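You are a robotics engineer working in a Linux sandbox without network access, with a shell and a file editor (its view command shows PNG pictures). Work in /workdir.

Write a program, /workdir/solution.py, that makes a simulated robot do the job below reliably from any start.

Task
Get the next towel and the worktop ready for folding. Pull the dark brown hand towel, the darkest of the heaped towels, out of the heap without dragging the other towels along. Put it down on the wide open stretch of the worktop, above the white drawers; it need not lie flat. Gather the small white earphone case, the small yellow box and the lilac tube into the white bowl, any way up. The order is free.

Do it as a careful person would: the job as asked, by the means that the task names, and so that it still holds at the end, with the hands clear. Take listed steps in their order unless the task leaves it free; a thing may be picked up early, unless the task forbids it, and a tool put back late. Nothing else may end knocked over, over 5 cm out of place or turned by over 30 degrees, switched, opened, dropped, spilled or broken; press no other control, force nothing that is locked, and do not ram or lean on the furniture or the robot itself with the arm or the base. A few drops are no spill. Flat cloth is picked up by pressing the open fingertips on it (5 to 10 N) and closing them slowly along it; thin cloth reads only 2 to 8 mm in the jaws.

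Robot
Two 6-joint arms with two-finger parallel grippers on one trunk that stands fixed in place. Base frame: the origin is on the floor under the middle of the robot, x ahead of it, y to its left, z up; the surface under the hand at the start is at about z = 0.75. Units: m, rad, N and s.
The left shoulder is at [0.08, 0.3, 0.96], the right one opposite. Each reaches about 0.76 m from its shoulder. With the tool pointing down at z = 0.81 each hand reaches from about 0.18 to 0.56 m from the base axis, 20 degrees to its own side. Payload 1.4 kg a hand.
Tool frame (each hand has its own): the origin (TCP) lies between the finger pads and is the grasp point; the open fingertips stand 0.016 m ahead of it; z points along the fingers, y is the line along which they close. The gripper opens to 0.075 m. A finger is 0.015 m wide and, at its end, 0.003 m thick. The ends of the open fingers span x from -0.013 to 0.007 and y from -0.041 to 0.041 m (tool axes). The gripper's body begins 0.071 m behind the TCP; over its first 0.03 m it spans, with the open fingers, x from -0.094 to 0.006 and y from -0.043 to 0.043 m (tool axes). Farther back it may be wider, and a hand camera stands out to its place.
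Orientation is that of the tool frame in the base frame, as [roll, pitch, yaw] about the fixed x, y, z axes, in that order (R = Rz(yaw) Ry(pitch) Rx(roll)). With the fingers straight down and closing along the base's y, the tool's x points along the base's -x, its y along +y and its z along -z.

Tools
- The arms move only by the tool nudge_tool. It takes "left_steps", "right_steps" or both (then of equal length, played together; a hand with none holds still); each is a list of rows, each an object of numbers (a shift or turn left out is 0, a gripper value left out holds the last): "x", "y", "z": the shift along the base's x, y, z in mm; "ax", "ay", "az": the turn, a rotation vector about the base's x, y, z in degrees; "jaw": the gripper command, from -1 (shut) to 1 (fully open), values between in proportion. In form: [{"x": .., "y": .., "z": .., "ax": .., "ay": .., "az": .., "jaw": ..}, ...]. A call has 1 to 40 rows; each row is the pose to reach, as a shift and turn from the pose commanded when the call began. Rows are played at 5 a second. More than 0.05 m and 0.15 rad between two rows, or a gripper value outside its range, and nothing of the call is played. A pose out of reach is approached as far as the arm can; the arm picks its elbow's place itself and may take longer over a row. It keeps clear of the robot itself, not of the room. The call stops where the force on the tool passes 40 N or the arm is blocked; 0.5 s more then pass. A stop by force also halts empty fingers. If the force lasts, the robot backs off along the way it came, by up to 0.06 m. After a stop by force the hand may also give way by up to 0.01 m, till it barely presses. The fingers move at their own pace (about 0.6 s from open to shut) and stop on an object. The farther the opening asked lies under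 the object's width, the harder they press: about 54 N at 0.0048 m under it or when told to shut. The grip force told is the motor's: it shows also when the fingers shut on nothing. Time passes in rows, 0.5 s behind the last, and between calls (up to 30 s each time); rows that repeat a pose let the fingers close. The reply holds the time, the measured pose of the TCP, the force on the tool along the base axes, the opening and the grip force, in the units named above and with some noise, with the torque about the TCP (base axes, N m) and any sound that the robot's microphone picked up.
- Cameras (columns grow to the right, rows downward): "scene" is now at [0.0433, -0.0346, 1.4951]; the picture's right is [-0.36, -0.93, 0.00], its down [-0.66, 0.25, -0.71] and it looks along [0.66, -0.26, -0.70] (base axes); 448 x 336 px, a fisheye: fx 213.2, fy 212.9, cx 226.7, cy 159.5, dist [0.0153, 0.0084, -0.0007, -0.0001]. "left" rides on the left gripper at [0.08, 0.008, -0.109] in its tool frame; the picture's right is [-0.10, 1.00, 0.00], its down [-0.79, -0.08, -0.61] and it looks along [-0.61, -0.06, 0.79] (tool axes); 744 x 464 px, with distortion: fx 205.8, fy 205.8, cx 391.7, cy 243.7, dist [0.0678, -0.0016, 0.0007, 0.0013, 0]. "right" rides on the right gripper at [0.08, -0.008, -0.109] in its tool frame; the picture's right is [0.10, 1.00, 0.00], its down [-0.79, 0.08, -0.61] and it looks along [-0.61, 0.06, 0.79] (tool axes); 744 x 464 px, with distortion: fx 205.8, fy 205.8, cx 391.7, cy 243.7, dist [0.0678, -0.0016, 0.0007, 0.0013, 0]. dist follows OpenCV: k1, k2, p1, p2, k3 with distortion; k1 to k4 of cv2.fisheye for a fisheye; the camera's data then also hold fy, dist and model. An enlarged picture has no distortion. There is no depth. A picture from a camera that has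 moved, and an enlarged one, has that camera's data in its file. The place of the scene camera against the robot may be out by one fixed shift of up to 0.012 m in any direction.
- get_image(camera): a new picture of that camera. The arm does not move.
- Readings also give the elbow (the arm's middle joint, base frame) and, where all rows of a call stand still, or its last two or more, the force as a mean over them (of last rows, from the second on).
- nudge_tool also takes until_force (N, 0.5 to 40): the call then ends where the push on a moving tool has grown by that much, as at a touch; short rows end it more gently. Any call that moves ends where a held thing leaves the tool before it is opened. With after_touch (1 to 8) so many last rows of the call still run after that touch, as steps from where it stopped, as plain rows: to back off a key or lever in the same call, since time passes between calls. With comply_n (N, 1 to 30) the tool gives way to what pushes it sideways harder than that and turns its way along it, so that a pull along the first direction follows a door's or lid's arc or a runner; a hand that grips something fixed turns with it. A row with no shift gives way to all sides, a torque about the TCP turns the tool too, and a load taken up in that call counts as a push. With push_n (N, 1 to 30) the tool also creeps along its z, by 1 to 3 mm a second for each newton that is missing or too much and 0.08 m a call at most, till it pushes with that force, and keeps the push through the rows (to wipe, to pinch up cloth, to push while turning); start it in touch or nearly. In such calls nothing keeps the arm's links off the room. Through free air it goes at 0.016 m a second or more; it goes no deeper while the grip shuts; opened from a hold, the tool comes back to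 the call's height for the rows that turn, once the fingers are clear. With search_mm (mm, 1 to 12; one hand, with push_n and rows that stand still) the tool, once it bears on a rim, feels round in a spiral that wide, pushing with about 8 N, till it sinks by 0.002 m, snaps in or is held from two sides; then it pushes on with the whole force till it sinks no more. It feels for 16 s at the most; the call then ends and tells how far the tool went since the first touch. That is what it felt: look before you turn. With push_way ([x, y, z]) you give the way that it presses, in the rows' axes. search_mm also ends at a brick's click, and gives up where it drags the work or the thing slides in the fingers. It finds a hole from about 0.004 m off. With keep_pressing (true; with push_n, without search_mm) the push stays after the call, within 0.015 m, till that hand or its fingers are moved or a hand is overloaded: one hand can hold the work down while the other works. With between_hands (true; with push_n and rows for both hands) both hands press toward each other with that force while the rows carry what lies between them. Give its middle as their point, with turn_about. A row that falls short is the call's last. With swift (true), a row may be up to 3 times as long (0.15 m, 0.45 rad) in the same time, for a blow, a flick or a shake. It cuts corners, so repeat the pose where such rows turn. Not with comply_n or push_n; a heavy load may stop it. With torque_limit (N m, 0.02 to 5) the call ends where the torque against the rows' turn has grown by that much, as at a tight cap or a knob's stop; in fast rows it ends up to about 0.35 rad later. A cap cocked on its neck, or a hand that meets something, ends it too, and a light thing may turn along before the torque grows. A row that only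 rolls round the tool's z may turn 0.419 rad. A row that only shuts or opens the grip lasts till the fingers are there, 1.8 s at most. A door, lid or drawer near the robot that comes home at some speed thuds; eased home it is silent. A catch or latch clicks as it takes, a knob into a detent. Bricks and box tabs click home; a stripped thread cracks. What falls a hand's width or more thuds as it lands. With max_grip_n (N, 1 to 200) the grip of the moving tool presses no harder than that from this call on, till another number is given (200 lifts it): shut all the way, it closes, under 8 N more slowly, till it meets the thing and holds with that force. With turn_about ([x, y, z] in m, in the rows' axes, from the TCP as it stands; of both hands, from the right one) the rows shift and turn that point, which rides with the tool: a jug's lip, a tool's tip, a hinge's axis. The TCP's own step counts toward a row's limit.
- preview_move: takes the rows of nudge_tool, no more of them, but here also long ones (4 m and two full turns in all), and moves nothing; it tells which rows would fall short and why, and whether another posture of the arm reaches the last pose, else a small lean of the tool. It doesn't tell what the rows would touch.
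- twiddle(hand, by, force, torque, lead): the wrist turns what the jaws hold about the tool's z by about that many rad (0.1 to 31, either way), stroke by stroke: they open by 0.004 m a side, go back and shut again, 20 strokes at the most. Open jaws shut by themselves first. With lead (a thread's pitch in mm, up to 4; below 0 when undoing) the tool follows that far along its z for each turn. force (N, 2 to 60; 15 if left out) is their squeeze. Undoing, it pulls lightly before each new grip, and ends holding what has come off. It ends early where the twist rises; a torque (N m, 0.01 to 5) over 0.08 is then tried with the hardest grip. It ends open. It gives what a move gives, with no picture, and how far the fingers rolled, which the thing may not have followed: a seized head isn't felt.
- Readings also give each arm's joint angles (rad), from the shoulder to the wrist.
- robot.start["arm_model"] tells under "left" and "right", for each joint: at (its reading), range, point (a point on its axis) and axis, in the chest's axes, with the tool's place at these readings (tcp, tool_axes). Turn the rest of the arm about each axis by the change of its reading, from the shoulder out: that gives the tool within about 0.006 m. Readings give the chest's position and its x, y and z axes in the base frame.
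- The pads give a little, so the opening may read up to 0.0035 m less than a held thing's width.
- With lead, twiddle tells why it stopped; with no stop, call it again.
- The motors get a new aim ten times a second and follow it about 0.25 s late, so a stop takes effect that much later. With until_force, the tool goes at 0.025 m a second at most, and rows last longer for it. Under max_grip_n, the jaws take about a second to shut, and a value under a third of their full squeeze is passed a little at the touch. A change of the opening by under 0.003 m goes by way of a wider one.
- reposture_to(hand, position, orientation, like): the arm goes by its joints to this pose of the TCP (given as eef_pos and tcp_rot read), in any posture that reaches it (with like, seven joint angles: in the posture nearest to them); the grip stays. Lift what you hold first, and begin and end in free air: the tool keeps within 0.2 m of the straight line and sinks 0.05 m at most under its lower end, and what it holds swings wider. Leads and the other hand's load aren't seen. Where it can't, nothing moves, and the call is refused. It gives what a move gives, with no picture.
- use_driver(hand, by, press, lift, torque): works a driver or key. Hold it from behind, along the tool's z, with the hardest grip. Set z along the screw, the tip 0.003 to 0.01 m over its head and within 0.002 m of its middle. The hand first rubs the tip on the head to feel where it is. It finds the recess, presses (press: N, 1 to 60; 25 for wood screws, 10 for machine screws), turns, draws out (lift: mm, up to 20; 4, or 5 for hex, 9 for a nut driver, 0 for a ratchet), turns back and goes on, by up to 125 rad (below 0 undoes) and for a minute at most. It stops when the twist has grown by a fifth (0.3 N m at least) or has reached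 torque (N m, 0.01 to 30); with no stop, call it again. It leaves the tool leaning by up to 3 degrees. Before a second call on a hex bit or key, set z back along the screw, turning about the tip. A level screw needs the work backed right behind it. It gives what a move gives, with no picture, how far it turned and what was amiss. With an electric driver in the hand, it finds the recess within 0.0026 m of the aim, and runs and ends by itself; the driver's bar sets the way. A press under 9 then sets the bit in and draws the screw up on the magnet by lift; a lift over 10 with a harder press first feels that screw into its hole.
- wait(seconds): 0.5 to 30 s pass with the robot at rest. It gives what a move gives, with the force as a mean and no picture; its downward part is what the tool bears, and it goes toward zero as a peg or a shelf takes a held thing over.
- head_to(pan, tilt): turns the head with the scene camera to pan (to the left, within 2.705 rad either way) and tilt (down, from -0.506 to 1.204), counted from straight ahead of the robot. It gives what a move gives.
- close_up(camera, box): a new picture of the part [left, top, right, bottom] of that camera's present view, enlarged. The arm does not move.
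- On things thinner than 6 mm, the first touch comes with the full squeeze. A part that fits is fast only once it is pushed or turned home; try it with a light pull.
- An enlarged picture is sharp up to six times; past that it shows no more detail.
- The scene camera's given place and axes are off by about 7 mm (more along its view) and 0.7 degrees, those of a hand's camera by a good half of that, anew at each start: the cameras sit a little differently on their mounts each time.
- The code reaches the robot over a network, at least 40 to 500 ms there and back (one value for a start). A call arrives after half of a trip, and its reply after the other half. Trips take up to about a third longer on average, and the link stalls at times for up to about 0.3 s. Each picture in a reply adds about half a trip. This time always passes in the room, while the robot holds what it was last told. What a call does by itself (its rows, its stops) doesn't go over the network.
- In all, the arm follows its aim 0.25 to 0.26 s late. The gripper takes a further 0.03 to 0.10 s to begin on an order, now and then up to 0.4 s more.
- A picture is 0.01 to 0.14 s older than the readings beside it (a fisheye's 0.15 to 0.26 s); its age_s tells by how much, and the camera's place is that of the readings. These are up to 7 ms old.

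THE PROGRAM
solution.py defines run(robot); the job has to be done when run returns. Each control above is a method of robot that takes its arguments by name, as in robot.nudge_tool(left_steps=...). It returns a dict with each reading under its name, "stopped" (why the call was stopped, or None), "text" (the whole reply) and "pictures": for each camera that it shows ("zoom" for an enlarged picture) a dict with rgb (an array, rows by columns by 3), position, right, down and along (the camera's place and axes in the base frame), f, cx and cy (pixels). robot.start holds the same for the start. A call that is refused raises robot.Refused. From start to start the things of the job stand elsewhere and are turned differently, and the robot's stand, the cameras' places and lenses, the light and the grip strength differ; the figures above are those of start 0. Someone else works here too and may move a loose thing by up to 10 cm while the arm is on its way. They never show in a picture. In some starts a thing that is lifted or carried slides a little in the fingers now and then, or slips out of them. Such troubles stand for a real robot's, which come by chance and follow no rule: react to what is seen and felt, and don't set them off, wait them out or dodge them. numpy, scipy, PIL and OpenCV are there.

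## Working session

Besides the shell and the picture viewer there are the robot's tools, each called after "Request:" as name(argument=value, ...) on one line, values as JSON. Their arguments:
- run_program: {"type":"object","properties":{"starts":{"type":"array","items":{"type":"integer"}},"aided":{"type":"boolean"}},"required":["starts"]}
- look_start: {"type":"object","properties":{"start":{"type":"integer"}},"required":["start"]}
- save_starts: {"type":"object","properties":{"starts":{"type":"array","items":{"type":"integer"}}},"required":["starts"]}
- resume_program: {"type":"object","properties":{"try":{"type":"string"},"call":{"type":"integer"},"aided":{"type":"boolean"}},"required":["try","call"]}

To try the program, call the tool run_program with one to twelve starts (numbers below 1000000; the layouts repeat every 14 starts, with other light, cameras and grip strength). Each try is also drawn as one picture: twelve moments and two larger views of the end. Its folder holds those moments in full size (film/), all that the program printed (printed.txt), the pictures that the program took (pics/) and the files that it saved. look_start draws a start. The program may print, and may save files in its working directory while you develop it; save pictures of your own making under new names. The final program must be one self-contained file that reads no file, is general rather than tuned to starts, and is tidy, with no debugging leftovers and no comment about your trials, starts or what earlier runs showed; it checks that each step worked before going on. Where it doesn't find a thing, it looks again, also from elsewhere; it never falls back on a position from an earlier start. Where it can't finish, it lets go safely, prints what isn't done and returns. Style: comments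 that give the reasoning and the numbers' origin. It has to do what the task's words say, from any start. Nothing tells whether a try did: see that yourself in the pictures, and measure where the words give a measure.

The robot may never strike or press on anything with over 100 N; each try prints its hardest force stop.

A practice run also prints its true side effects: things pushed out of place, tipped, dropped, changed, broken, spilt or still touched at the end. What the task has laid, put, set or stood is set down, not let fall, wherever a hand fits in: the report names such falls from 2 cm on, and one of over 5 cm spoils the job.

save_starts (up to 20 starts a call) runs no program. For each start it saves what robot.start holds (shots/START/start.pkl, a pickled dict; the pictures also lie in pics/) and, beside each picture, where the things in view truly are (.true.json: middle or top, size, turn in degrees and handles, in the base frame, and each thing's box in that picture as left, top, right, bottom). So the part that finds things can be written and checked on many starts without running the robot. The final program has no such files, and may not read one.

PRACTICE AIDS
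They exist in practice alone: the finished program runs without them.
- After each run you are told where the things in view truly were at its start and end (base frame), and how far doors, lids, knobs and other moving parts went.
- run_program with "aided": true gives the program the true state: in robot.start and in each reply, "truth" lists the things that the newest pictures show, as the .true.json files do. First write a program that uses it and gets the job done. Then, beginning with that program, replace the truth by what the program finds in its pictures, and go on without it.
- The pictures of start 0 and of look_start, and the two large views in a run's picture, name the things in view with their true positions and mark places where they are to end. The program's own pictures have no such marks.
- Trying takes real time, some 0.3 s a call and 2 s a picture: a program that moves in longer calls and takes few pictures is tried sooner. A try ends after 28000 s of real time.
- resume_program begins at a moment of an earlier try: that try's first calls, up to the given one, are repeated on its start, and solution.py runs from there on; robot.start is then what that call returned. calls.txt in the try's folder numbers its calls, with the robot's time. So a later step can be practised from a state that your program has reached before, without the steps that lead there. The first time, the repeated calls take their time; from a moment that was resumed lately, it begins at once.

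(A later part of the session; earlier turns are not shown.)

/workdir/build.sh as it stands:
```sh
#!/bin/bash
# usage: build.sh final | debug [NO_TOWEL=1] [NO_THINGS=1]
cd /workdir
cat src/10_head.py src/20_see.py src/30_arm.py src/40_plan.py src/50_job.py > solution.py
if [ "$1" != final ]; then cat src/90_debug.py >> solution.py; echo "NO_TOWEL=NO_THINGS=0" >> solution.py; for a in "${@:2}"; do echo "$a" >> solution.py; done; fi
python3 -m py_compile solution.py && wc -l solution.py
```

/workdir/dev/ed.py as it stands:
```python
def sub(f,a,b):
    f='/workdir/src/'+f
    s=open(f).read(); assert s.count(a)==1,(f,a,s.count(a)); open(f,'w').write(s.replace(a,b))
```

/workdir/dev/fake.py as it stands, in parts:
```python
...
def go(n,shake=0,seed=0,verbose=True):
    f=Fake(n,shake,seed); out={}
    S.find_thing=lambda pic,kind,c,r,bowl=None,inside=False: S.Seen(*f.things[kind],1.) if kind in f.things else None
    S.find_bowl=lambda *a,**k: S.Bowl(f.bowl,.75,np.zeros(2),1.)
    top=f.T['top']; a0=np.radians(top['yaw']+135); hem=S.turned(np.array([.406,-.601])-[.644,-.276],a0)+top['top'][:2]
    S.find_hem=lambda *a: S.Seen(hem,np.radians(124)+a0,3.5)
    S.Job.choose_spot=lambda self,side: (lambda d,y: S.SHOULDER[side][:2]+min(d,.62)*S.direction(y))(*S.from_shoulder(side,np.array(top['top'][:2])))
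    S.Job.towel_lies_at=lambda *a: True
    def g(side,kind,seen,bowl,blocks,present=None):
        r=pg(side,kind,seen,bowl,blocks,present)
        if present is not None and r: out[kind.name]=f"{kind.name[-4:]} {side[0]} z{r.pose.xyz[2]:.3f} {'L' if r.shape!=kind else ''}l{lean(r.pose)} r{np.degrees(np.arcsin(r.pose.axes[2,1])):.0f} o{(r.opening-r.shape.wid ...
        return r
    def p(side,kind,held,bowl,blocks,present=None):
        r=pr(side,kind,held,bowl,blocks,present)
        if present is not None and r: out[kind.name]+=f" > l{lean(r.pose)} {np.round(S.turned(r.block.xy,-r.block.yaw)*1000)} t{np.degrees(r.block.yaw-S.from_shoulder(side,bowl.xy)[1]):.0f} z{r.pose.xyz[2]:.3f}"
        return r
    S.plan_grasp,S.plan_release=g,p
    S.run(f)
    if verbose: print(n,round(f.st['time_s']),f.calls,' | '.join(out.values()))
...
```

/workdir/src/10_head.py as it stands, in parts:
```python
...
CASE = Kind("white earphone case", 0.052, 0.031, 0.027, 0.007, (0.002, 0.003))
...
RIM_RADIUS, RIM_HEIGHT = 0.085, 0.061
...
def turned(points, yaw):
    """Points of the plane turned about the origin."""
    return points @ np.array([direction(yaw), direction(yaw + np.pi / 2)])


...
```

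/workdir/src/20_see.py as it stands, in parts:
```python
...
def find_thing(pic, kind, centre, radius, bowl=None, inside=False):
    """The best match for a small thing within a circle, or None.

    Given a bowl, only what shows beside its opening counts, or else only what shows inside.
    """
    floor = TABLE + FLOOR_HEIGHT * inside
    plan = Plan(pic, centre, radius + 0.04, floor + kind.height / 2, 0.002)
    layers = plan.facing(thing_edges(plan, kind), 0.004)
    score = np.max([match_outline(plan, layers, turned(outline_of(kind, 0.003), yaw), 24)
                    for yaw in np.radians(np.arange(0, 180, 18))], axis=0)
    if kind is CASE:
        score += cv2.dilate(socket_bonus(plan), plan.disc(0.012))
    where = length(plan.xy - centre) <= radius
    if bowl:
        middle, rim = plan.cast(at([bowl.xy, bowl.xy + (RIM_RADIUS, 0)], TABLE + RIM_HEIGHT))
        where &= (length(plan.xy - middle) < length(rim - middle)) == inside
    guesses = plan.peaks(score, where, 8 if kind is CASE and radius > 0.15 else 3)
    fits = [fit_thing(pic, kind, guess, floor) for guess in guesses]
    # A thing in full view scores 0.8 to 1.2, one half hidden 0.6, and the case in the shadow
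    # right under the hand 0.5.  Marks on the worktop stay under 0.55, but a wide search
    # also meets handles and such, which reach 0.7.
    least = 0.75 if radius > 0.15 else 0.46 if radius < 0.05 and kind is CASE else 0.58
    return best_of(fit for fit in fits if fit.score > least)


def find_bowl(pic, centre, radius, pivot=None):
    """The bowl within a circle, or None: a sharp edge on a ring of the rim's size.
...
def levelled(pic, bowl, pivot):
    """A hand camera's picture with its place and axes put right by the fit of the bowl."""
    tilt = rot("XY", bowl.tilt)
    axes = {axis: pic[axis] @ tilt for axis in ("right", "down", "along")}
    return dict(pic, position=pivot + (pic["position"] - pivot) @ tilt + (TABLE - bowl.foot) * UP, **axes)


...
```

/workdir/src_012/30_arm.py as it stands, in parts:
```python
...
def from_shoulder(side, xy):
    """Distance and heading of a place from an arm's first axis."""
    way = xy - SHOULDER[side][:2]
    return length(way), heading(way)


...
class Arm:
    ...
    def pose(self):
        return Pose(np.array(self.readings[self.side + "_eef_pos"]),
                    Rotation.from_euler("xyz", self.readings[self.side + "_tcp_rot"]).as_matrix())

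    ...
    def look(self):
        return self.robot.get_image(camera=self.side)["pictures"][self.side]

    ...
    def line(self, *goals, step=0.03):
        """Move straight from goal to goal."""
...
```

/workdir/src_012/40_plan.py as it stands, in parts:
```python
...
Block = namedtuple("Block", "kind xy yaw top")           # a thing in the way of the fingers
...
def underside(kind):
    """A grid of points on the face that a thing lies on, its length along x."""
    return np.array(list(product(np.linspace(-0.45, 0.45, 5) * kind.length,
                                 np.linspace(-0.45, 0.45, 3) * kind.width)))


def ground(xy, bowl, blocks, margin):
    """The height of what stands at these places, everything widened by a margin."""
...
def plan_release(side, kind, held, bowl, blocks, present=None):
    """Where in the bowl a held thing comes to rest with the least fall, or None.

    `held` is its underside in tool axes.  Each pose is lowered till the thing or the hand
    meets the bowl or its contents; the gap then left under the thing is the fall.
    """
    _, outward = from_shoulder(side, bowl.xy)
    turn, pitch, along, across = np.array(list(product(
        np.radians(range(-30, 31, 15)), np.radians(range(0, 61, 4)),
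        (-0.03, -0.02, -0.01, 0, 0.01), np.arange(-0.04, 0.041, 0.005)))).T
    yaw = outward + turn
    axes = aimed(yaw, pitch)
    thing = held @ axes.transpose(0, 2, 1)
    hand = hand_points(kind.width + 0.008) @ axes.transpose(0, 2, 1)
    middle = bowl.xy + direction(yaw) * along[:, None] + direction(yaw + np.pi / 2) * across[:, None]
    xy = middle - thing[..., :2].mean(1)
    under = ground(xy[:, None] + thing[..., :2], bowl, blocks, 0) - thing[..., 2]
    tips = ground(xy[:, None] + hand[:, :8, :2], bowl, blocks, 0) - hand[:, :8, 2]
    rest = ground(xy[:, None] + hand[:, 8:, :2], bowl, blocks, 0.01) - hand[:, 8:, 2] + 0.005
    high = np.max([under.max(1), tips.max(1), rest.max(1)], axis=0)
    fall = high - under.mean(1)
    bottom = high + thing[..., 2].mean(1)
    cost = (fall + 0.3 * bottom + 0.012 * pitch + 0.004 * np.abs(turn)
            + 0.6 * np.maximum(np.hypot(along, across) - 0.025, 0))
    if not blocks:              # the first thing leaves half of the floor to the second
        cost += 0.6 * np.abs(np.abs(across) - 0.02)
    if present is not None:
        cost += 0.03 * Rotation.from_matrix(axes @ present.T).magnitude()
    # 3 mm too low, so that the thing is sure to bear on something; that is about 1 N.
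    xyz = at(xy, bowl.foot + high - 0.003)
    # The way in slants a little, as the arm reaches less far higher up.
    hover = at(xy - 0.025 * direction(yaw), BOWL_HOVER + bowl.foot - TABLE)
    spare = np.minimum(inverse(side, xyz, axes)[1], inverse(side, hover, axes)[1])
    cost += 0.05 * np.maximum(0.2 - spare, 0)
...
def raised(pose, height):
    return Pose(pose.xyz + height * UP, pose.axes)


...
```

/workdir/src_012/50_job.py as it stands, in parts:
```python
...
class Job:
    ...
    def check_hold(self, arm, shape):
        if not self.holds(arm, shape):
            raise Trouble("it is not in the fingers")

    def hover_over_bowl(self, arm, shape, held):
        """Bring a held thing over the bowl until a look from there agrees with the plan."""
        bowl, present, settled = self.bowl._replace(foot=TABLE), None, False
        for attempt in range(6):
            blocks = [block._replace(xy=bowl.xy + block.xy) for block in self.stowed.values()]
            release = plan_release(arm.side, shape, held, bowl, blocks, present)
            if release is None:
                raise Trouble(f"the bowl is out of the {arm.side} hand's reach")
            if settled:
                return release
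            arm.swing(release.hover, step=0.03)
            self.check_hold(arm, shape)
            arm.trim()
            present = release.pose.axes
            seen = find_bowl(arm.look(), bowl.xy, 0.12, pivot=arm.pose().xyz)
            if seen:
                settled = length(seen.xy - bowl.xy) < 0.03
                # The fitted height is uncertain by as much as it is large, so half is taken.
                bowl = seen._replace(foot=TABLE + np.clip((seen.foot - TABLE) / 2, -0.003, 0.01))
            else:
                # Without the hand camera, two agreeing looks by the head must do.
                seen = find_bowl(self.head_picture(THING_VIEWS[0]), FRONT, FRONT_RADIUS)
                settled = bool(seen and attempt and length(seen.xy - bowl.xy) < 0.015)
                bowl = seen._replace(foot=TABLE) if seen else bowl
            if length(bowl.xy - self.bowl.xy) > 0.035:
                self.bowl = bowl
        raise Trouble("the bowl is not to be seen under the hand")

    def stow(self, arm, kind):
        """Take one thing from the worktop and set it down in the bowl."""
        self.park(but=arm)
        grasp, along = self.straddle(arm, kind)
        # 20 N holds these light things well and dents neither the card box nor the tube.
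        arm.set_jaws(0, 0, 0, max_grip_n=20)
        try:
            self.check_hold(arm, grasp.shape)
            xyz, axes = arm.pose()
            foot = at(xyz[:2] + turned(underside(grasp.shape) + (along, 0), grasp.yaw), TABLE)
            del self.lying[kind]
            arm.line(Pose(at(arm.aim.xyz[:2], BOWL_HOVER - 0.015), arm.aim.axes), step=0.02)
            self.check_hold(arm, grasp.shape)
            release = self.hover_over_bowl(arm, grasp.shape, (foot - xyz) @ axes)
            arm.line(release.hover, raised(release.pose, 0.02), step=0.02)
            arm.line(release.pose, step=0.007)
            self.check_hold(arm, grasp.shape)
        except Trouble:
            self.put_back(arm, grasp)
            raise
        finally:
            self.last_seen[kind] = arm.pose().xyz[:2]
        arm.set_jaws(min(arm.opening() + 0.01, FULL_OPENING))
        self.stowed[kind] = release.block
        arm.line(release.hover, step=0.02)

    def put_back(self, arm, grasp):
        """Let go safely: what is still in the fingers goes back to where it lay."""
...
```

View /workdir/view/in.png

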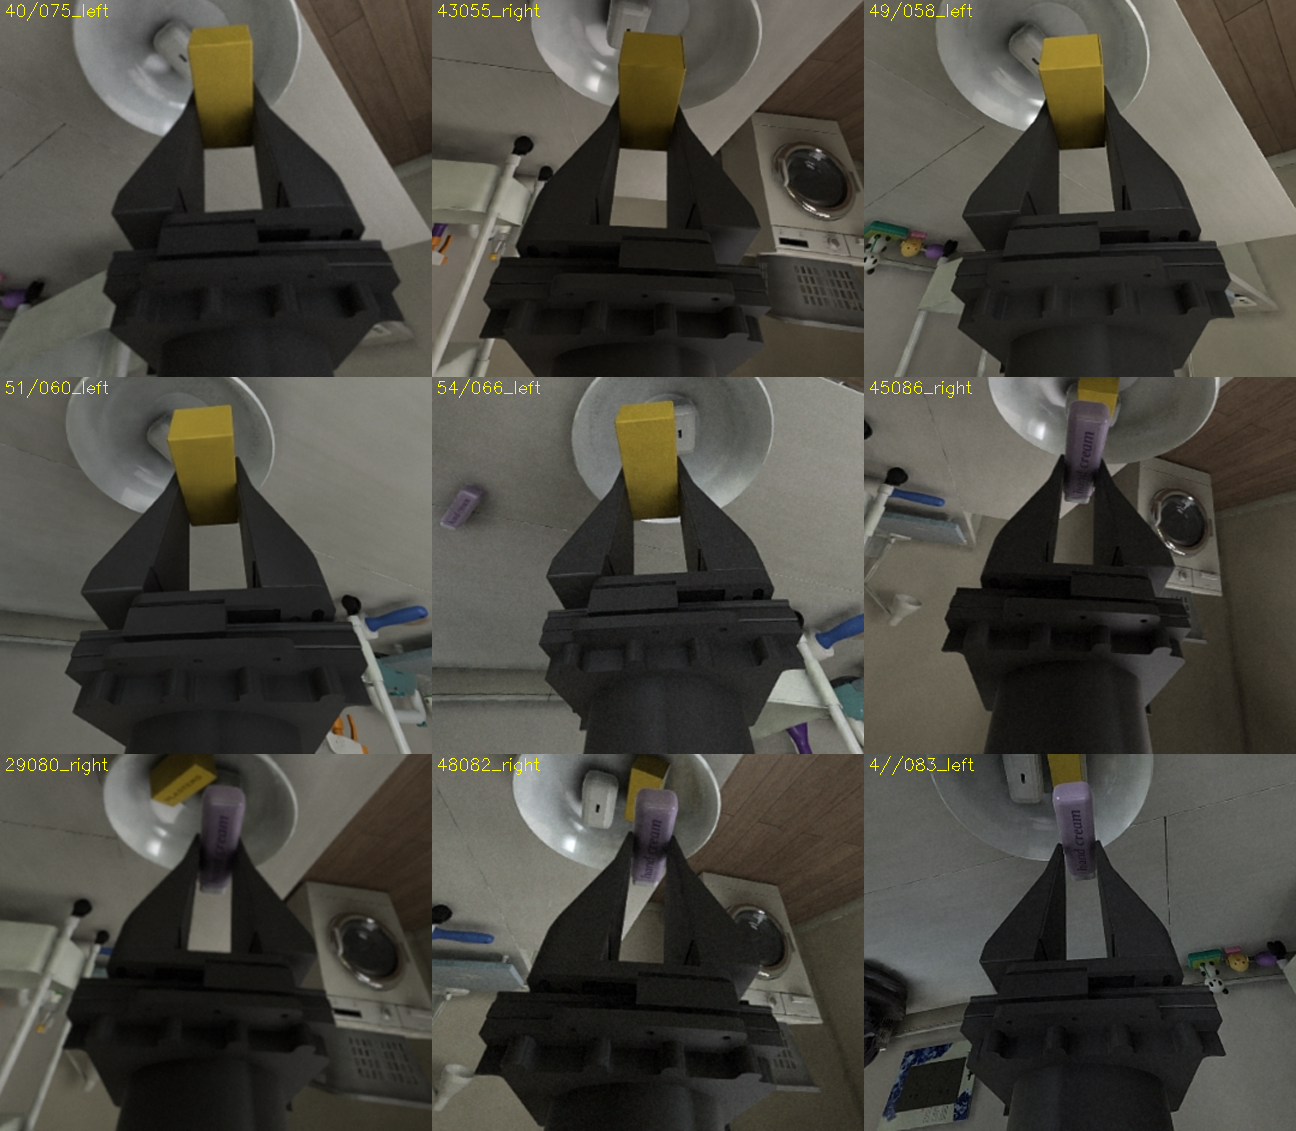

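```bash
cd /workdir && python3 - <<'EOF'
import sys; sys.path.insert(0,'dev')
from ed import sub
sub('20_see.py','''    # A thing in full view scores 0.8 to 1.2, one half hidden 0.6, and the case in the shadow
    # right under the hand 0.5.  Marks on the worktop stay under 0.55, but a wide search
    # also meets handles and such, which reach 0.7.
    least = 0.75 if radius > 0.15 else 0.46 if radius < 0.05 and kind is CASE else 0.58
''','''    # A thing in full view scores 0.8 to 1.2, one half hidden 0.6, and the case in the shadow
    # right under the hand 0.5.  Marks on the worktop stay under 0.55, shadows in the bowl
    # under 0.66, and a wide search also meets handles and such, which reach 0.7.
    least = 0.75 if radius > 0.15 else 0.58
    if kind is CASE and radius < 0.1:
        least = 0.68 if inside else 0.46
''')
sub('40_plan.py','''        np.radians(range(-30, 31, 15)), np.radians(range(0, 61, 4)),
        (-0.03, -0.02, -0.01, 0, 0.01), np.arange(-0.04, 0.041, 0.005)))).T''','''        np.radians(range(-60, 61, 15)), np.radians(range(0, 61, 4)),
        (-0.03, -0.02, -0.01, 0, 0.01), np.arange(-0.045, 0.046, 0.005)))).T''')
sub('40_plan.py','''    cost = (fall + 0.3 * bottom + 0.012 * pitch + 0.004 * np.abs(turn)
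            + 0.6 * np.maximum(np.hypot(along, across) - 0.025, 0))
''','''    cost = (fall + 0.3 * bottom + 0.012 * pitch + 0.004 * np.abs(turn)
            + 0.6 * np.maximum(np.hypot(along, across) - 0.025, 0)
            + 2 * np.maximum(bottom + kind.height - (RIM_HEIGHT - 0.009), 0))
''')
sub('40_plan.py','''    _, outward = from_shoulder(side, bowl.xy)
    turn, pitch''','''    # What lies in the bowl may be 3 mm from where it was seen.
    blocks = [block._replace(kind=block.kind._replace(length=block.kind.length + 0.006,
                                                      width=block.kind.width + 0.006))
              for block in blocks]
    _, outward = from_shoulder(side, bowl.xy)
    turn, pitch''')
sub('50_job.py','''    def hover_over_bowl(self, arm, shape, held):''','''    def hover_over_bowl(self, arm, shape, held, contents):''')
sub('50_job.py','''for block in self.stowed.values()]
            release''','''for block in contents]
            release''')
sub('50_job.py','''    def stow(self, arm, kind):''','''    def lower_into_bowl(self, arm, shape, held):
        """Lower a held thing till it bears on something, and elsewhere if that is too high."""
        contents = list(self.stowed.values())
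        for attempts_left in (2, 1, 0):
            release = self.hover_over_bowl(arm, shape, held, contents)
            arm.line(release.hover, raised(release.pose, 0.02), step=0.02)
            arm.line(release.pose, step=0.007)
            self.check_hold(arm, shape)
            # The soft arm stays about 8 mm over its aim even where all is as planned.
            early = max(0, arm.pose().xyz[2] - release.pose.xyz[2] - 0.008)
            top = release.block.top + early
            if top - shape.height / 2 < RIM_HEIGHT - 0.002 or not attempts_left:
                return release._replace(block=release.block._replace(top=top))
            contents.append(release.block._replace(top=top - shape.height))
            arm.line(release.hover, step=0.02)

    def look_into_bowl(self, arm):
        """Things slide as they are let go; the next one must know where they have come to rest."""
        pic, pivot = arm.look(), arm.pose().xyz
        if bowl := find_bowl(pic, self.bowl.xy, 0.12, pivot):
            for kind, block in self.stowed.items():
                if seen := find_thing(levelled(pic, bowl, pivot), kind, bowl.xy, 0.05, bowl, inside=True):
                    foot = ground(seen.xy + turned(underside(kind), seen.yaw), bowl, [], 0).mean()
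                    self.stowed[kind] = Block(kind, seen.xy - bowl.xy, seen.yaw, foot + kind.height)

    def stow(self, arm, kind):''')
sub('50_job.py','''            release = self.hover_over_bowl(arm, grasp.shape, (foot - xyz) @ axes)
            arm.line(release.hover, raised(release.pose, 0.02), step=0.02)
            arm.line(release.pose, step=0.007)
            self.check_hold(arm, grasp.shape)
''','''            release = self.lower_into_bowl(arm, grasp.shape, (foot - xyz) @ axes)
''')
sub('50_job.py','''        self.stowed[kind] = release.block
        arm.line(release.hover, step=0.02)
''','''        self.stowed[kind] = release.block
        arm.line(release.hover, step=0.02)
        self.look_into_bowl(arm)
''')
sub('50_job.py','''            for kind, block in self.stowed.items():''','''            for kind in self.stowed:''')
EOF
sed -i 's/S.find_bowl=lambda/S.Job.look_into_bowl=lambda *a: None\n    S.find_bowl=lambda/' dev/fake.py
./build.sh final && time python3 dev/fake.py 0 1 2 3 4 5 6 7 8 9 10 11 12 13 2>&1 | grep -v Done | sed 's/ z0.76. / /g; s/ r-\?0 o17//g'
```

```text
1184 solution.py
0 103 56 case r l20 > l44 [ 10. -20.] t0 z0.779 |  box r l20 > l40 [-10.  20.] t0 z0.786 | tube r l20 > l36 [-20. -15.] t0 z0.798
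1 97 55 case r l10 > l24 [ 0. 20.] t0 z0.778 |  box r l10 > l24 [  0. -25.] t0 z0.783 | tube r l10 > l20 [-20.  15.] t0 z0.802
2 116 59 case r l10 > l20 [-0. 20.] t0 z0.777 |  box l l0 > l8 [ 10. -25.] t30 z0.778 | tube r l10 > l16 [-20.  15.] t0 z0.802
3 103 56 case l l10 > l8 [ -0. -20.] t0 z0.774 |  box r l20 > l36 [10. 30.] t-15 z0.783 | tube r l20 > l24 [-30.  -5.] t0 z0.800
4 99 55 case l l0 > l0 [ -0. -15.] t0 z0.771 |  box l l0 > l0 [ 0. 25.] t0 z0.777 | tube l l10 > l8 [ 10. -20.] t0 z0.799
5 107 57 case l l30 > l20 [-10. -20.] t0 z0.775 |  box l l10 > l8 [ 0. 25.] t-15 z0.777 | tube r l10 > l20 [-20.  -5.] t15 z0.803
6 98 55 case r l10 > l24 [10. 20.] t0 z0.776 |  box r l10 > l20 [-10. -20.] t0 z0.783 | tube r l10 > l24 [-20.  15.] t0 z0.796
7 112 58 case r l20 > l28 [ 0. 20.] t0 z0.776 |  box l l10 > l16 [ -0. -25.] t30 z0.781 | tube r l20 > l24 [-20.  25.] t0 z0.801
8 114 59 case r l10 > l16 [ 10. -20.] t0 z0.775 |  box l l10 > l8 [-0. 25.] t60 z0.777 | tube r l10 > l12 [-10.  25.] t0 z0.801
9 106 56 case r l10 > l20 [ 10. -20.] t-15 z0.781 |  box l l10 > l12 [-0. 25.] t45 z0.778 | tube l l20 > l20 [-10.  25.] t30 z0.801
10 100 55 case r l10 > l16 [  0. -20.] t0 z0.782 |  box r l10 > l20 [ 0. 25.] t-15 z0.780 | tube r l10 > l16 [-20.  25.] t0 z0.802
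11 98 55 case r l0 > l12 [10. 20.] t0 z0.775 |  box r l0 > l8 [  0. -25.] t-15 z0.780 | tube r l0 > l8 [-20.  20.] t-15 z0.800
12 113 57 case l z0.770 l6 r-6 o17 > l4 [-0. 20.] t0 z0.777 |  box l l0 > l4 [ -0. -25.] t0 z0.778 | tube r l20 > l48 [-10.  20.] t-30 z0.798
13 107 57 case l l0 > l8 [ -0. -20.] t0 z0.775 |  box r l10 > l32 [10. 25.] t-30 z0.783 | tube r l10 > l16 [-30.  10.] t15 z0.801
real	0m9.078s
user	0m8.738s
sys	0m0.516s
```

```bash
cd /workdir && ./build.sh debug NO_TOWEL=1
```

```text
1245 solution.py
```

Request:
run_program(starts=[45,33,36,40,41,51,54,29], aided=true)

```text
start 45: the program ran to its end; ended at 177 s after 123 calls; force stops 0; side effects: none; picture: runs/013_start45/film.png
truly, at the start (base frame, m): dark brown hand towel middle [0.309, -0.735, 0.763], its own corners [[0.274, -0.887, 0.753], [0.143, -0.615, 0.754], [0.143, -0.685, 0.754], [0.241, -0.89, 0.759]], 27% lying open; folding top top [0.573, -0.276, 0.75], turned -135.0 degrees; white earphone case middle [0.366, -0.054, 0.763], turned 166.0 degrees; white bowl middle [0.508, 0.107, 0.781], turned 44.0 degrees; yellow plaster box middle [0.327, -0.172, 0.763], turned 78.0 degrees; lilac hand cream tube middle [0.487, -0.203, 0.758], turned 178.0 degrees; top white drawer unit drawer middle [0.353, -0.24, 0.639], slid to 0.0 (shut 0.0, open 0.475); slate grey hand towel middle [0.172, -0.699, 0.816], its own corners [[0.312, -0.777, 0.837], [0.051, -0.541, 0.735], [-0.019, -0.669, 0.819], [0.194, -0.922, 0.753]], 26% lying open
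truly, at the end (base frame, m): dark brown hand towel middle [0.309, -0.735, 0.763], its own corners [[0.274, -0.887, 0.753], [0.143, -0.615, 0.754], [0.143, -0.685, 0.754], [0.241, -0.89, 0.759]], 27% lying open; folding top top [0.573, -0.276, 0.75], turned -135.0 degrees; white earphone case middle [0.532, 0.128, 0.776], turned 142.0 degrees; white bowl middle [0.508, 0.106, 0.781], turned 44.0 degrees; yellow plaster box middle [0.502, 0.089, 0.783], turned 159.0 degrees; lilac hand cream tube middle [0.491, 0.131, 0.773], turned -108.0 degrees; slate grey hand towel middle [0.172, -0.699, 0.816], its own corners [[0.312, -0.777, 0.837], [0.051, -0.541, 0.735], [-0.019, -0.669, 0.819], [0.194, -0.922, 0.753]], 26% lying open; dark mauve bath towel middle [0.141, -0.769, 0.792], its own corners [[0.357, -0.809, 0.778], [-0.071, -0.757, 0.753], [-0.057, -0.663, 0.808], [0.364, -0.705, 0.849]], 11% lying open; black brush case middle [-0.178, -0.614, 0.788], turned -135.0 degrees; mauve grey bath towel middle [0.117, -0.852, 0.827], its own corners [[0.372, -0.84, 0.808], [-0.093, -0.706, 0.81], [-0.115, -0.788, 0.808], [0.361, -0.806, 0.881]], 13% lying open; clear box lid middle [-0.237, -0.666, 0.833], turned to -0.0 degrees (shut 0.0, open 100.0); grey make-up box middle [-0.223, -0.659, 0.786], turned -135.0 degrees; clear storage box middle [-0.235, -0.667, 0.79], turned -135.0 degrees; face towel carton middle [-0.276, -0.716, 0.789], turned -135.0 degrees; black lipstick middle [0.028, -0.97, 0.825], turned -35.0 degrees; black hair clip middle [-0.187, -0.873, 0.758], turned -151.0 degrees
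truly, parts that move: top white drawer unit drawer slides from 0 (shut) to 475 (open) mm: 0 at the start, 0 to 0 on the way, 0 at the end; clear box lid turns from 0 (shut) to 100 (open) degrees: -0 at the start, -0 to -0 on the way, -0 at the end; second white drawer unit drawer slides from 0 (shut) to 475 (open) mm: -0 at the start, -0 to -0 on the way, -0 at the end; trolley castor turns from 0 (shut) to 360 (open) degrees: 0 at the start, 0 to 0 on the way, 0 at the end; trolley wheel turns from 0 (shut) to 360 (open) degrees: 0 at the start, 0 to 0 on the way, 0 at the end; right white cupboard door turns from 0 (shut) to 108 (open) degrees: 0 at the start, 0 to 0 on the way, 0 at the end; third white drawer unit drawer slides from 0 (shut) to 475 (open) mm: 0 at the start, 0 to 0 on the way, 0 at the end
lilac tube: stopped in row 6 (right hand): the held thing left the tool; the commanded pose is now the measured one
Not done: the brown towel is not on the open worktop

start 33: the program ran to its end; ended at 143 s after 129 calls; force stops 1, the hardest at 40 N; side effects: none; picture: runs/013_start33/film.png
truly, at the start (base frame, m): dark brown hand towel middle [0.274, -0.77, 0.763], its own corners [[0.238, -0.922, 0.753], [0.108, -0.651, 0.754], [0.108, -0.721, 0.754], [0.205, -0.925, 0.759]], 27% lying open; folding top top [0.537, -0.311, 0.75], turned -135.0 degrees; white earphone case middle [0.248, -0.134, 0.763], turned 66.0 degrees; white bowl middle [0.494, 0.084, 0.781], turned -142.0 degrees; yellow plaster box middle [0.334, -0.095, 0.763], turned 169.0 degrees; lilac hand cream tube middle [0.408, -0.261, 0.758], turned -147.0 degrees; top white drawer unit drawer middle [0.318, -0.275, 0.639], slid to 0.0 (shut 0.0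, open 0.475)
truly, at the end (base frame, m): dark brown hand towel middle [0.274, -0.77, 0.763], its own corners [[0.238, -0.922, 0.753], [0.108, -0.651, 0.754], [0.108, -0.721, 0.754], [0.205, -0.925, 0.759]], 27% lying open; folding top top [0.537, -0.311, 0.75], turned -135.0 degrees; white earphone case middle [0.493, 0.07, 0.77], turned 149.0 degrees; white bowl middle [0.494, 0.084, 0.781], turned -142.0 degrees; yellow plaster box middle [0.506, 0.108, 0.774], turned -106.0 degrees; lilac hand cream tube middle [0.466, 0.066, 0.792], turned -31.0 degrees; slate grey hand towel middle [0.136, -0.734, 0.816], its own corners [[0.277, -0.812, 0.837], [0.016, -0.576, 0.735], [-0.055, -0.704, 0.819], [0.158, -0.957, 0.753]], 26% lying open; dark mauve bath towel middle [0.106, -0.804, 0.792], its own corners [[0.322, -0.845, 0.778], [-0.107, -0.792, 0.753], [-0.092, -0.698, 0.808], [0.329, -0.74, 0.849]], 11% lying open; black brush case middle [-0.213, -0.649, 0.788], turned -135.0 degrees; mauve grey bath towel middle [0.081, -0.887, 0.827], its own corners [[0.337, -0.876, 0.808], [-0.129, -0.742, 0.81], [-0.151, -0.824, 0.808], [0.326, -0.841, 0.881]], 13% lying open; clear box lid middle [-0.272, -0.701, 0.833], turned to -0.0 degrees (shut 0.0, open 100.0); grey make-up box middle [-0.259, -0.694, 0.786], turned -135.0 degrees; clear storage box middle [-0.271, -0.702, 0.79], turned -135.0 degrees
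truly, parts that move: top white drawer unit drawer slides from 0 (shut) to 475 (open) mm: 0 at the start, 0 to 0 on the way, 0 at the end; clear box lid turns from 0 (shut) to 100 (open) degrees: -0 at the start, -0 to -0 on the way, -0 at the end; second white drawer unit drawer slides from 0 (shut) to 475 (open) mm: -0 at the start, -0 to -0 on the way, -0 at the end; third white drawer unit drawer slides from 0 (shut) to 475 (open) mm: 0 at the start, 0 to 0 on the way, 0 at the end; trolley castor turns from 0 (shut) to 360 (open) degrees: 0 at the start, 0 to 0 on the way, 0 at the end; trolley wheel turns from 0 (shut) to 360 (open) degrees: 0 at the start, 0 to 0 on the way, 0 at the end; right white cupboard door turns from 0 (shut) to 108 (open) degrees: 0 at the start, 0 to 0 on the way, 0 at the end
white earphone case: stopped in row 5 (right hand): the force on the tool passed its limit at 40 N (the readings are from after the stop); the commanded pose is now the measured one
Not done: the brown towel is not on the open worktop

start 36: the program ran to its end; ended at 133 s after 98 calls; force stops 0; side effects: none; picture: runs/013_start36/film.png
truly, at the start (base frame, m): dark brown hand towel middle [0.309, -0.735, 0.763], its own corners [[0.274, -0.887, 0.753], [0.143, -0.615, 0.754], [0.143, -0.685, 0.754], [0.241, -0.89, 0.759]], 27% lying open; folding top top [0.573, -0.276, 0.75], turned -135.0 degrees; white earphone case middle [0.3, -0.171, 0.763], turned 60.0 degrees; white bowl middle [0.481, 0.03, 0.781], turned 47.0 degrees; yellow plaster box middle [0.374, -0.064, 0.763], turned -139.0 degrees; lilac hand cream tube middle [0.391, -0.184, 0.758], turned -147.0 degrees; top white drawer unit drawer middle [0.353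, -0.24, 0.639], slid to 0.0 (shut 0.0, open 0.475); slate grey hand towel middle [0.172, -0.699, 0.816], its own corners [[0.312, -0.777, 0.837], [0.051, -0.541, 0.735], [-0.019, -0.669, 0.819], [0.194, -0.922, 0.753]], 26% lying open
truly, at the end (base frame, m): dark brown hand towel middle [0.309, -0.735, 0.763], its own corners [[0.274, -0.887, 0.753], [0.143, -0.615, 0.754], [0.143, -0.685, 0.754], [0.241, -0.89, 0.759]], 27% lying open; folding top top [0.573, -0.276, 0.75], turned -135.0 degrees; white earphone case middle [0.466, 0.048, 0.774], turned 25.0 degrees; white bowl middle [0.481, 0.03, 0.781], turned 47.0 degrees; yellow plaster box middle [0.48, 0.009, 0.774], turned -74.0 degrees; lilac hand cream tube middle [0.464, 0.006, 0.795], turned -50.0 degrees; slate grey hand towel middle [0.172, -0.699, 0.816], its own corners [[0.312, -0.777, 0.837], [0.051, -0.541, 0.735], [-0.019, -0.669, 0.819], [0.194, -0.922, 0.753]], 26% lying open; dark mauve bath towel middle [0.141, -0.769, 0.792], its own corners [[0.357, -0.809, 0.778], [-0.071, -0.757, 0.753], [-0.057, -0.663, 0.808], [0.364, -0.705, 0.849]], 11% lying open; black brush case middle [-0.178, -0.614, 0.788], turned -135.0 degrees; mauve grey bath towel middle [0.117, -0.852, 0.827], its own corners [[0.372, -0.84, 0.808], [-0.093, -0.706, 0.81], [-0.115, -0.788, 0.808], [0.361, -0.806, 0.881]], 13% lying open; clear box lid middle [-0.237, -0.666, 0.833], turned to -0.0 degrees (shut 0.0, open 100.0); grey make-up box middle [-0.223, -0.659, 0.786], turned -135.0 degrees; clear storage box middle [-0.235, -0.667, 0.79], turned -135.0 degrees; face towel carton middle [-0.276, -0.716, 0.789], turned -135.0 degrees; black lipstick middle [0.028, -0.97, 0.825], turned -35.0 degrees; black hair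 clip middle [-0.187, -0.873, 0.758], turned -151.0 degrees
truly, parts that move: top white drawer unit drawer slides from 0 (shut) to 475 (open) mm: 0 at the start, 0 to 0 on the way, 0 at the end; clear box lid turns from 0 (shut) to 100 (open) degrees: -0 at the start, -0 to -0 on the way, -0 at the end; second white drawer unit drawer slides from 0 (shut) to 475 (open) mm: -0 at the start, -0 to -0 on the way, -0 at the end; third white drawer unit drawer slides from 0 (shut) to 475 (open) mm: 0 at the start, 0 to 0 on the way, 0 at the end; trolley castor turns from 0 (shut) to 360 (open) degrees: 0 at the start, 0 to 0 on the way, 0 at the end; trolley wheel turns from 0 (shut) to 360 (open) degrees: 0 at the start, 0 to 0 on the way, 0 at the end; right white cupboard door turns from 0 (shut) to 108 (open) degrees: 0 at the start, 0 to 0 on the way, 0 at the end
Not done: the brown towel is not on the open worktop

start 40: the program ran to its end; ended at 152 s after 138 calls; force stops 0; side effects: none; picture: runs/013_start40/film.png
truly, at the start (base frame, m): dark brown hand towel middle [0.309, -0.735, 0.763], its own corners [[0.274, -0.887, 0.753], [0.143, -0.615, 0.754], [0.143, -0.685, 0.754], [0.241, -0.89, 0.759]], 27% lying open; folding top top [0.573, -0.276, 0.75], turned -135.0 degrees; white earphone case middle [0.391, -0.107, 0.763], turned 41.0 degrees; white bowl middle [0.52, 0.151, 0.781], turned -58.0 degrees; yellow plaster box middle [0.336, -0.057, 0.763], turned 147.0 degrees; lilac hand cream tube middle [0.508, -0.115, 0.758], turned 22.0 degrees; top white drawer unit drawer middle [0.353, -0.24, 0.639], slid to 0.0 (shut 0.0, open 0.475)
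truly, at the end (base frame, m): dark brown hand towel middle [0.309, -0.735, 0.763], its own corners [[0.274, -0.887, 0.753], [0.143, -0.615, 0.754], [0.143, -0.685, 0.754], [0.241, -0.89, 0.759]], 27% lying open; folding top top [0.573, -0.276, 0.75], turned -135.0 degrees; white earphone case middle [0.533, 0.146, 0.77], turned 46.0 degrees; white bowl middle [0.52, 0.151, 0.781], turned -58.0 degrees; yellow plaster box middle [0.496, 0.165, 0.775], turned -51.0 degrees; lilac hand cream tube middle [0.512, 0.12, 0.791], turned -42.0 degrees; slate grey hand towel middle [0.172, -0.699, 0.816], its own corners [[0.312, -0.777, 0.837], [0.051, -0.541, 0.735], [-0.019, -0.669, 0.819], [0.194, -0.922, 0.753]], 26% lying open; dark mauve bath towel middle [0.141, -0.769, 0.792], its own corners [[0.357, -0.809, 0.778], [-0.071, -0.757, 0.753], [-0.057, -0.663, 0.808], [0.364, -0.705, 0.849]], 11% lying open; black brush case middle [-0.178, -0.614, 0.788], turned -135.0 degrees; mauve grey bath towel middle [0.117, -0.852, 0.827], its own corners [[0.372, -0.84, 0.808], [-0.093, -0.706, 0.81], [-0.115, -0.788, 0.808], [0.361, -0.806, 0.881]], 13% lying open; clear box lid middle [-0.237, -0.666, 0.833], turned to -0.0 degrees (shut 0.0, open 100.0); grey make-up box middle [-0.223, -0.659, 0.786], turned -135.0 degrees; clear storage box middle [-0.235, -0.667, 0.79], turned -135.0 degrees; face towel carton middle [-0.276, -0.716, 0.789], turned -135.0 degrees; black lipstick middle [0.028, -0.97, 0.825], turned -35.0 degrees; black hair clip middle [-0.187, -0.873, 0.758], turned -151.0 degrees
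truly, parts that move: top white drawer unit drawer slides from 0 (shut) to 475 (open) mm: 0 at the start, 0 to 0 on the way, 0 at the end; clear box lid turns from 0 (shut) to 100 (open) degrees: -0 at the start, -0 to -0 on the way, -0 at the end; second white drawer unit drawer slides from 0 (shut) to 475 (open) mm: -0 at the start, -0 to -0 on the way, -0 at the end; third white drawer unit drawer slides from 0 (shut) to 475 (open) mm: 0 at the start, 0 to 0 on the way, 0 at the end; trolley castor turns from 0 (shut) to 360 (open) degrees: 0 at the start, 0 to 0 on the way, 0 at the end; trolley wheel turns from 0 (shut) to 360 (open) degrees: 0 at the start, 0 to 0 on the way, 0 at the end; right white cupboard door turns from 0 (shut) to 108 (open) degrees: 0 at the start, 0 to 0 on the way, 0 at the end
lilac tube: stopped in row 7 (right hand): the held thing left the tool; the commanded pose is now the measured one
Not done: the brown towel is not on the open worktop

start 41: the program ran to its end; ended at 109 s after 95 calls; force stops 0; side effects: none; picture: runs/013_start41/film.png
truly, at the start (base frame, m): dark brown hand towel middle [0.274, -0.77, 0.763], its own corners [[0.238, -0.922, 0.753], [0.107, -0.651, 0.754], [0.108, -0.721, 0.754], [0.205, -0.925, 0.759]], 27% lying open; folding top top [0.537, -0.311, 0.75], turned -135.0 degrees; white earphone case middle [0.319, -0.066, 0.763], turned 61.0 degrees; white bowl middle [0.506, 0.062, 0.781], turned 68.0 degrees; yellow plaster box middle [0.308, -0.165, 0.763], turned 118.0 degrees; lilac hand cream tube middle [0.442, -0.22, 0.758], turned 7.0 degrees; top white drawer unit drawer middle [0.318, -0.275, 0.639], slid to 0.0 (shut 0.0, open 0.475)
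truly, at the end (base frame, m): dark brown hand towel middle [0.274, -0.77, 0.763], its own corners [[0.238, -0.922, 0.753], [0.107, -0.651, 0.754], [0.108, -0.721, 0.754], [0.205, -0.925, 0.759]], 27% lying open; folding top top [0.537, -0.311, 0.75], turned -135.0 degrees; white earphone case middle [0.501, 0.047, 0.77], turned 159.0 degrees; white bowl middle [0.506, 0.062, 0.781], turned 68.0 degrees; yellow plaster box middle [0.502, 0.094, 0.776], turned 103.0 degrees; lilac hand cream tube middle [0.49, 0.052, 0.792], turned 102.0 degrees; slate grey hand towel middle [0.136, -0.734, 0.816], its own corners [[0.277, -0.812, 0.837], [0.016, -0.576, 0.735], [-0.055, -0.704, 0.819], [0.158, -0.957, 0.753]], 26% lying open; dark mauve bath towel middle [0.105, -0.804, 0.792], its own corners [[0.322, -0.845, 0.778], [-0.107, -0.792, 0.753], [-0.092, -0.698, 0.808], [0.329, -0.74, 0.849]], 11% lying open; black brush case middle [-0.214, -0.649, 0.788], turned -135.0 degrees; mauve grey bath towel middle [0.081, -0.887, 0.827], its own corners [[0.337, -0.876, 0.808], [-0.129, -0.742, 0.81], [-0.151, -0.824, 0.808], [0.325, -0.841, 0.881]], 13% lying open; clear box lid middle [-0.272, -0.701, 0.833], turned to -0.0 degrees (shut 0.0, open 100.0); grey make-up box middle [-0.259, -0.694, 0.786], turned -135.0 degrees; clear storage box middle [-0.271, -0.702, 0.79], turned -135.0 degrees; face towel carton middle [-0.312, -0.752, 0.789], turned -135.0 degrees; black lipstick middle [-0.007, -1.006, 0.825], turned -35.0 degrees
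truly, parts that move: top white drawer unit drawer slides from 0 (shut) to 475 (open) mm: 0 at the start, 0 to 0 on the way, 0 at the end; clear box lid turns from 0 (shut) to 100 (open) degrees: -0 at the start, -0 to -0 on the way, -0 at the end; second white drawer unit drawer slides from 0 (shut) to 475 (open) mm: -0 at the start, -0 to -0 on the way, -0 at the end; trolley castor turns from 0 (shut) to 360 (open) degrees: 0 at the start, 0 to 0 on the way, 0 at the end; trolley wheel turns from 0 (shut) to 360 (open) degrees: 0 at the start, 0 to 0 on the way, 0 at the end; third white drawer unit drawer slides from 0 (shut) to 475 (open) mm: 0 at the start, 0 to 0 on the way, 0 at the end; right white cupboard door turns from 0 (shut) to 108 (open) degrees: 0 at the start, 0 to 0 on the way, 0 at the end
Not done: the brown towel is not on the open worktop

start 51: the program ran to its end; ended at 130 s after 90 calls; force stops 0; side effects: none; picture: runs/013_start51/film.png
truly, at the start (base frame, m): dark brown hand towel middle [0.309, -0.735, 0.763], its own corners [[0.274, -0.887, 0.753], [0.143, -0.615, 0.754], [0.143, -0.685, 0.754], [0.241, -0.89, 0.759]], 27% lying open; folding top top [0.573, -0.276, 0.75], turned -135.0 degrees; white earphone case middle [0.249, -0.222, 0.763], turned -42.0 degrees; white bowl middle [0.511, 0.038, 0.781], turned -175.0 degrees; yellow plaster box middle [0.361, -0.047, 0.763], turned -117.0 degrees; lilac hand cream tube middle [0.306, -0.156, 0.758], turned 167.0 degrees; top white drawer unit drawer middle [0.353, -0.24, 0.639], slid to 0.0 (shut 0.0, open 0.475)
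truly, at the end (base frame, m): dark brown hand towel middle [0.309, -0.735, 0.763], its own corners [[0.274, -0.887, 0.753], [0.143, -0.615, 0.754], [0.143, -0.685, 0.754], [0.241, -0.89, 0.759]], 27% lying open; folding top top [0.573, -0.276, 0.75], turned -135.0 degrees; white earphone case middle [0.524, 0.028, 0.77], turned 45.0 degrees; white bowl middle [0.511, 0.038, 0.781], turned -175.0 degrees; yellow plaster box middle [0.482, 0.045, 0.789], turned -131.0 degrees; lilac hand cream tube middle [0.512, 0.058, 0.788], turned 135.0 degrees; slate grey hand towel middle [0.172, -0.699, 0.816], its own corners [[0.312, -0.777, 0.837], [0.051, -0.541, 0.735], [-0.019, -0.669, 0.819], [0.194, -0.922, 0.753]], 26% lying open; dark mauve bath towel middle [0.141, -0.769, 0.792], its own corners [[0.357, -0.809, 0.778], [-0.071, -0.757, 0.753], [-0.057, -0.663, 0.808], [0.364, -0.705, 0.849]], 11% lying open; black brush case middle [-0.178, -0.614, 0.788], turned -135.0 degrees; mauve grey bath towel middle [0.117, -0.852, 0.827], its own corners [[0.372, -0.84, 0.808], [-0.093, -0.706, 0.81], [-0.115, -0.788, 0.808], [0.361, -0.806, 0.881]], 13% lying open; clear box lid middle [-0.237, -0.666, 0.833], turned to -0.0 degrees (shut 0.0, open 100.0); grey make-up box middle [-0.223, -0.659, 0.786], turned -135.0 degrees; clear storage box middle [-0.235, -0.667, 0.79], turned -135.0 degrees; face towel carton middle [-0.276, -0.716, 0.789], turned -135.0 degrees; black lipstick middle [0.028, -0.97, 0.825], turned -35.0 degrees; black hair clip middle [-0.187, -0.873, 0.758], turned -151.0 degrees
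truly, parts that move: top white drawer unit drawer slides from 0 (shut) to 475 (open) mm: 0 at the start, 0 to 0 on the way, 0 at the end; clear box lid turns from 0 (shut) to 100 (open) degrees: -0 at the start, -0 to -0 on the way, -0 at the end; second white drawer unit drawer slides from 0 (shut) to 475 (open) mm: -0 at the start, -0 to -0 on the way, -0 at the end; third white drawer unit drawer slides from 0 (shut) to 475 (open) mm: 0 at the start, 0 to 0 on the way, 0 at the end; trolley castor turns from 0 (shut) to 360 (open) degrees: 0 at the start, 0 to 0 on the way, 0 at the end; trolley wheel turns from 0 (shut) to 360 (open) degrees: 0 at the start, 0 to 0 on the way, 0 at the end; right white cupboard door turns from 0 (shut) to 108 (open) degrees: 0 at the start, 0 to 0 on the way, 0 at the end
Not done: the brown towel is not on the open worktop

start 54: the program ran to its end; ended at 107 s after 92 calls; force stops 0; side effects: none; picture: runs/013_start54/film.png
truly, at the start (base frame, m): dark brown hand towel middle [0.309, -0.735, 0.763], its own corners [[0.274, -0.887, 0.753], [0.143, -0.615, 0.754], [0.143, -0.685, 0.754], [0.241, -0.89, 0.759]], 27% lying open; folding top top [0.573, -0.276, 0.75], turned -135.0 degrees; white earphone case middle [0.391, -0.107, 0.763], turned 41.0 degrees; white bowl middle [0.52, 0.151, 0.781], turned -58.0 degrees; yellow plaster box middle [0.336, -0.057, 0.763], turned 147.0 degrees; lilac hand cream tube middle [0.508, -0.115, 0.758], turned 22.0 degrees; top white drawer unit drawer middle [0.353, -0.24, 0.639], slid to 0.0 (shut 0.0, open 0.475)
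truly, at the end (base frame, m): dark brown hand towel middle [0.309, -0.735, 0.763], its own corners [[0.274, -0.887, 0.753], [0.143, -0.615, 0.754], [0.143, -0.685, 0.754], [0.241, -0.89, 0.759]], 27% lying open; folding top top [0.573, -0.276, 0.75], turned -135.0 degrees; white earphone case middle [0.532, 0.168, 0.77], turned -21.0 degrees; white bowl middle [0.525, 0.151, 0.781], turned -65.0 degrees; yellow plaster box middle [0.527, 0.125, 0.775], turned -115.0 degrees; lilac hand cream tube middle [0.505, 0.128, 0.793], turned 125.0 degrees; slate grey hand towel middle [0.172, -0.699, 0.816], its own corners [[0.312, -0.777, 0.837], [0.051, -0.541, 0.735], [-0.019, -0.669, 0.819], [0.194, -0.922, 0.753]], 26% lying open; dark mauve bath towel middle [0.141, -0.769, 0.792], its own corners [[0.357, -0.809, 0.778], [-0.071, -0.757, 0.753], [-0.057, -0.663, 0.808], [0.364, -0.705, 0.849]], 11% lying open; black brush case middle [-0.178, -0.614, 0.788], turned -135.0 degrees; mauve grey bath towel middle [0.117, -0.852, 0.827], its own corners [[0.372, -0.84, 0.808], [-0.093, -0.706, 0.81], [-0.115, -0.788, 0.808], [0.361, -0.806, 0.881]], 13% lying open; clear box lid middle [-0.237, -0.666, 0.833], turned to -0.0 degrees (shut 0.0, open 100.0); grey make-up box middle [-0.223, -0.659, 0.786], turned -135.0 degrees; clear storage box middle [-0.235, -0.667, 0.79], turned -135.0 degrees; face towel carton middle [-0.276, -0.716, 0.789], turned -135.0 degrees; black lipstick middle [0.028, -0.97, 0.825], turned -35.0 degrees; black hair clip middle [-0.187, -0.873, 0.758], turned -151.0 degrees
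truly, parts that move: top white drawer unit drawer slides from 0 (shut) to 475 (open) mm: 0 at the start, 0 to 0 on the way, 0 at the end; clear box lid turns from 0 (shut) to 100 (open) degrees: -0 at the start, -0 to -0 on the way, -0 at the end; second white drawer unit drawer slides from 0 (shut) to 475 (open) mm: -0 at the start, -0 to -0 on the way, -0 at the end; third white drawer unit drawer slides from 0 (shut) to 475 (open) mm: 0 at the start, 0 to 0 on the way, 0 at the end; trolley wheel turns from 0 (shut) to 360 (open) degrees: 0 at the start, 0 to 0 on the way, 0 at the end; trolley castor turns from 0 (shut) to 360 (open) degrees: 0 at the start, 0 to 0 on the way, 0 at the end; right white cupboard door turns from 0 (shut) to 108 (open) degrees: 0 at the start, 0 to 0 on the way, 0 at the end
Not done: the brown towel is not on the open worktop

start 29: the program ran to its end; ended at 97 s after 88 calls; force stops 0; side effects: none; picture: runs/013_start29/film.png
truly, at the start (base frame, m): dark brown hand towel middle [0.38, -0.735, 0.763], its own corners [[0.344, -0.887, 0.753], [0.214, -0.615, 0.754], [0.214, -0.685, 0.754], [0.312, -0.89, 0.759]], 27% lying open; folding top top [0.644, -0.276, 0.75], turned -135.0 degrees; white earphone case middle [0.38, -0.197, 0.763], turned 174.0 degrees; white bowl middle [0.556, 0.002, 0.781], turned -138.0 degrees; yellow plaster box middle [0.444, -0.16, 0.763], turned 71.0 degrees; lilac hand cream tube middle [0.329, -0.117, 0.758], turned 102.0 degrees; slate grey hand towel middle [0.242, -0.699, 0.816], its own corners [[0.383, -0.777, 0.837], [0.122, -0.541, 0.735], [0.052, -0.669, 0.819], [0.264, -0.922, 0.753]], 26% lying open; top white drawer unit drawer middle [0.424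, -0.24, 0.639], slid to 0.0 (shut 0.0, open 0.475)
truly, at the end (base frame, m): dark brown hand towel middle [0.38, -0.735, 0.763], its own corners [[0.344, -0.887, 0.753], [0.214, -0.615, 0.754], [0.214, -0.685, 0.754], [0.312, -0.89, 0.759]], 27% lying open; folding top top [0.644, -0.276, 0.75], turned -135.0 degrees; white earphone case middle [0.571, -0.01, 0.773], turned -139.0 degrees; white bowl middle [0.556, 0.002, 0.781], turned -138.0 degrees; yellow plaster box middle [0.535, 0.023, 0.774], turned 133.0 degrees; lilac hand cream tube middle [0.56, -0.028, 0.793], turned 140.0 degrees; black brush case middle [-0.107, -0.614, 0.788], turned -135.0 degrees; clear box lid middle [-0.166, -0.666, 0.833], turned to -0.0 degrees (shut 0.0, open 100.0); slate grey hand towel middle [0.242, -0.699, 0.816], its own corners [[0.383, -0.777, 0.837], [0.122, -0.541, 0.735], [0.052, -0.669, 0.819], [0.264, -0.922, 0.753]], 26% lying open; grey make-up box middle [-0.153, -0.659, 0.786], turned -135.0 degrees; clear storage box middle [-0.165, -0.667, 0.79], turned -135.0 degrees; dark mauve bath towel middle [0.212, -0.769, 0.792], its own corners [[0.428, -0.809, 0.778], [-0.001, -0.757, 0.753], [0.014, -0.663, 0.808], [0.435, -0.705, 0.849]], 11% lying open; mauve grey bath towel middle [0.188, -0.851, 0.827], its own corners [[0.443, -0.84, 0.808], [-0.022, -0.706, 0.81], [-0.044, -0.788, 0.808], [0.432, -0.806, 0.881]], 13% lying open; face towel carton middle [-0.206, -0.716, 0.789], turned -135.0 degrees; black hair clip middle [-0.116, -0.873, 0.758], turned -151.0 degrees; black lipstick middle [0.099, -0.97, 0.825], turned -35.0 degrees
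truly, parts that move: top white drawer unit drawer slides from 0 (shut) to 475 (open) mm: 0 at the start, 0 to 0 on the way, 0 at the end; clear box lid turns from 0 (shut) to 100 (open) degrees: -0 at the start, -0 to -0 on the way, -0 at the end; second white drawer unit drawer slides from 0 (shut) to 475 (open) mm: -0 at the start, -0 to -0 on the way, -0 at the end; third white drawer unit drawer slides from 0 (shut) to 475 (open) mm: 0 at the start, 0 to 0 on the way, 0 at the end; trolley castor turns from 0 (shut) to 360 (open) degrees: 0 at the start, 0 to 0 on the way, 0 at the end; trolley wheel turns from 0 (shut) to 360 (open) degrees: 0 at the start, 0 to 0 on the way, 0 at the end; right white cupboard door turns from 0 (shut) to 108 (open) degrees: 0 at the start, 0 to 0 on the way, 0 at the end; pale blue case lid turns from 0 (shut) to 100 (open) degrees: -0 at the start, -0 to -0 on the way, -0 at the end
Not done: the brown towel is not on the open worktop
```

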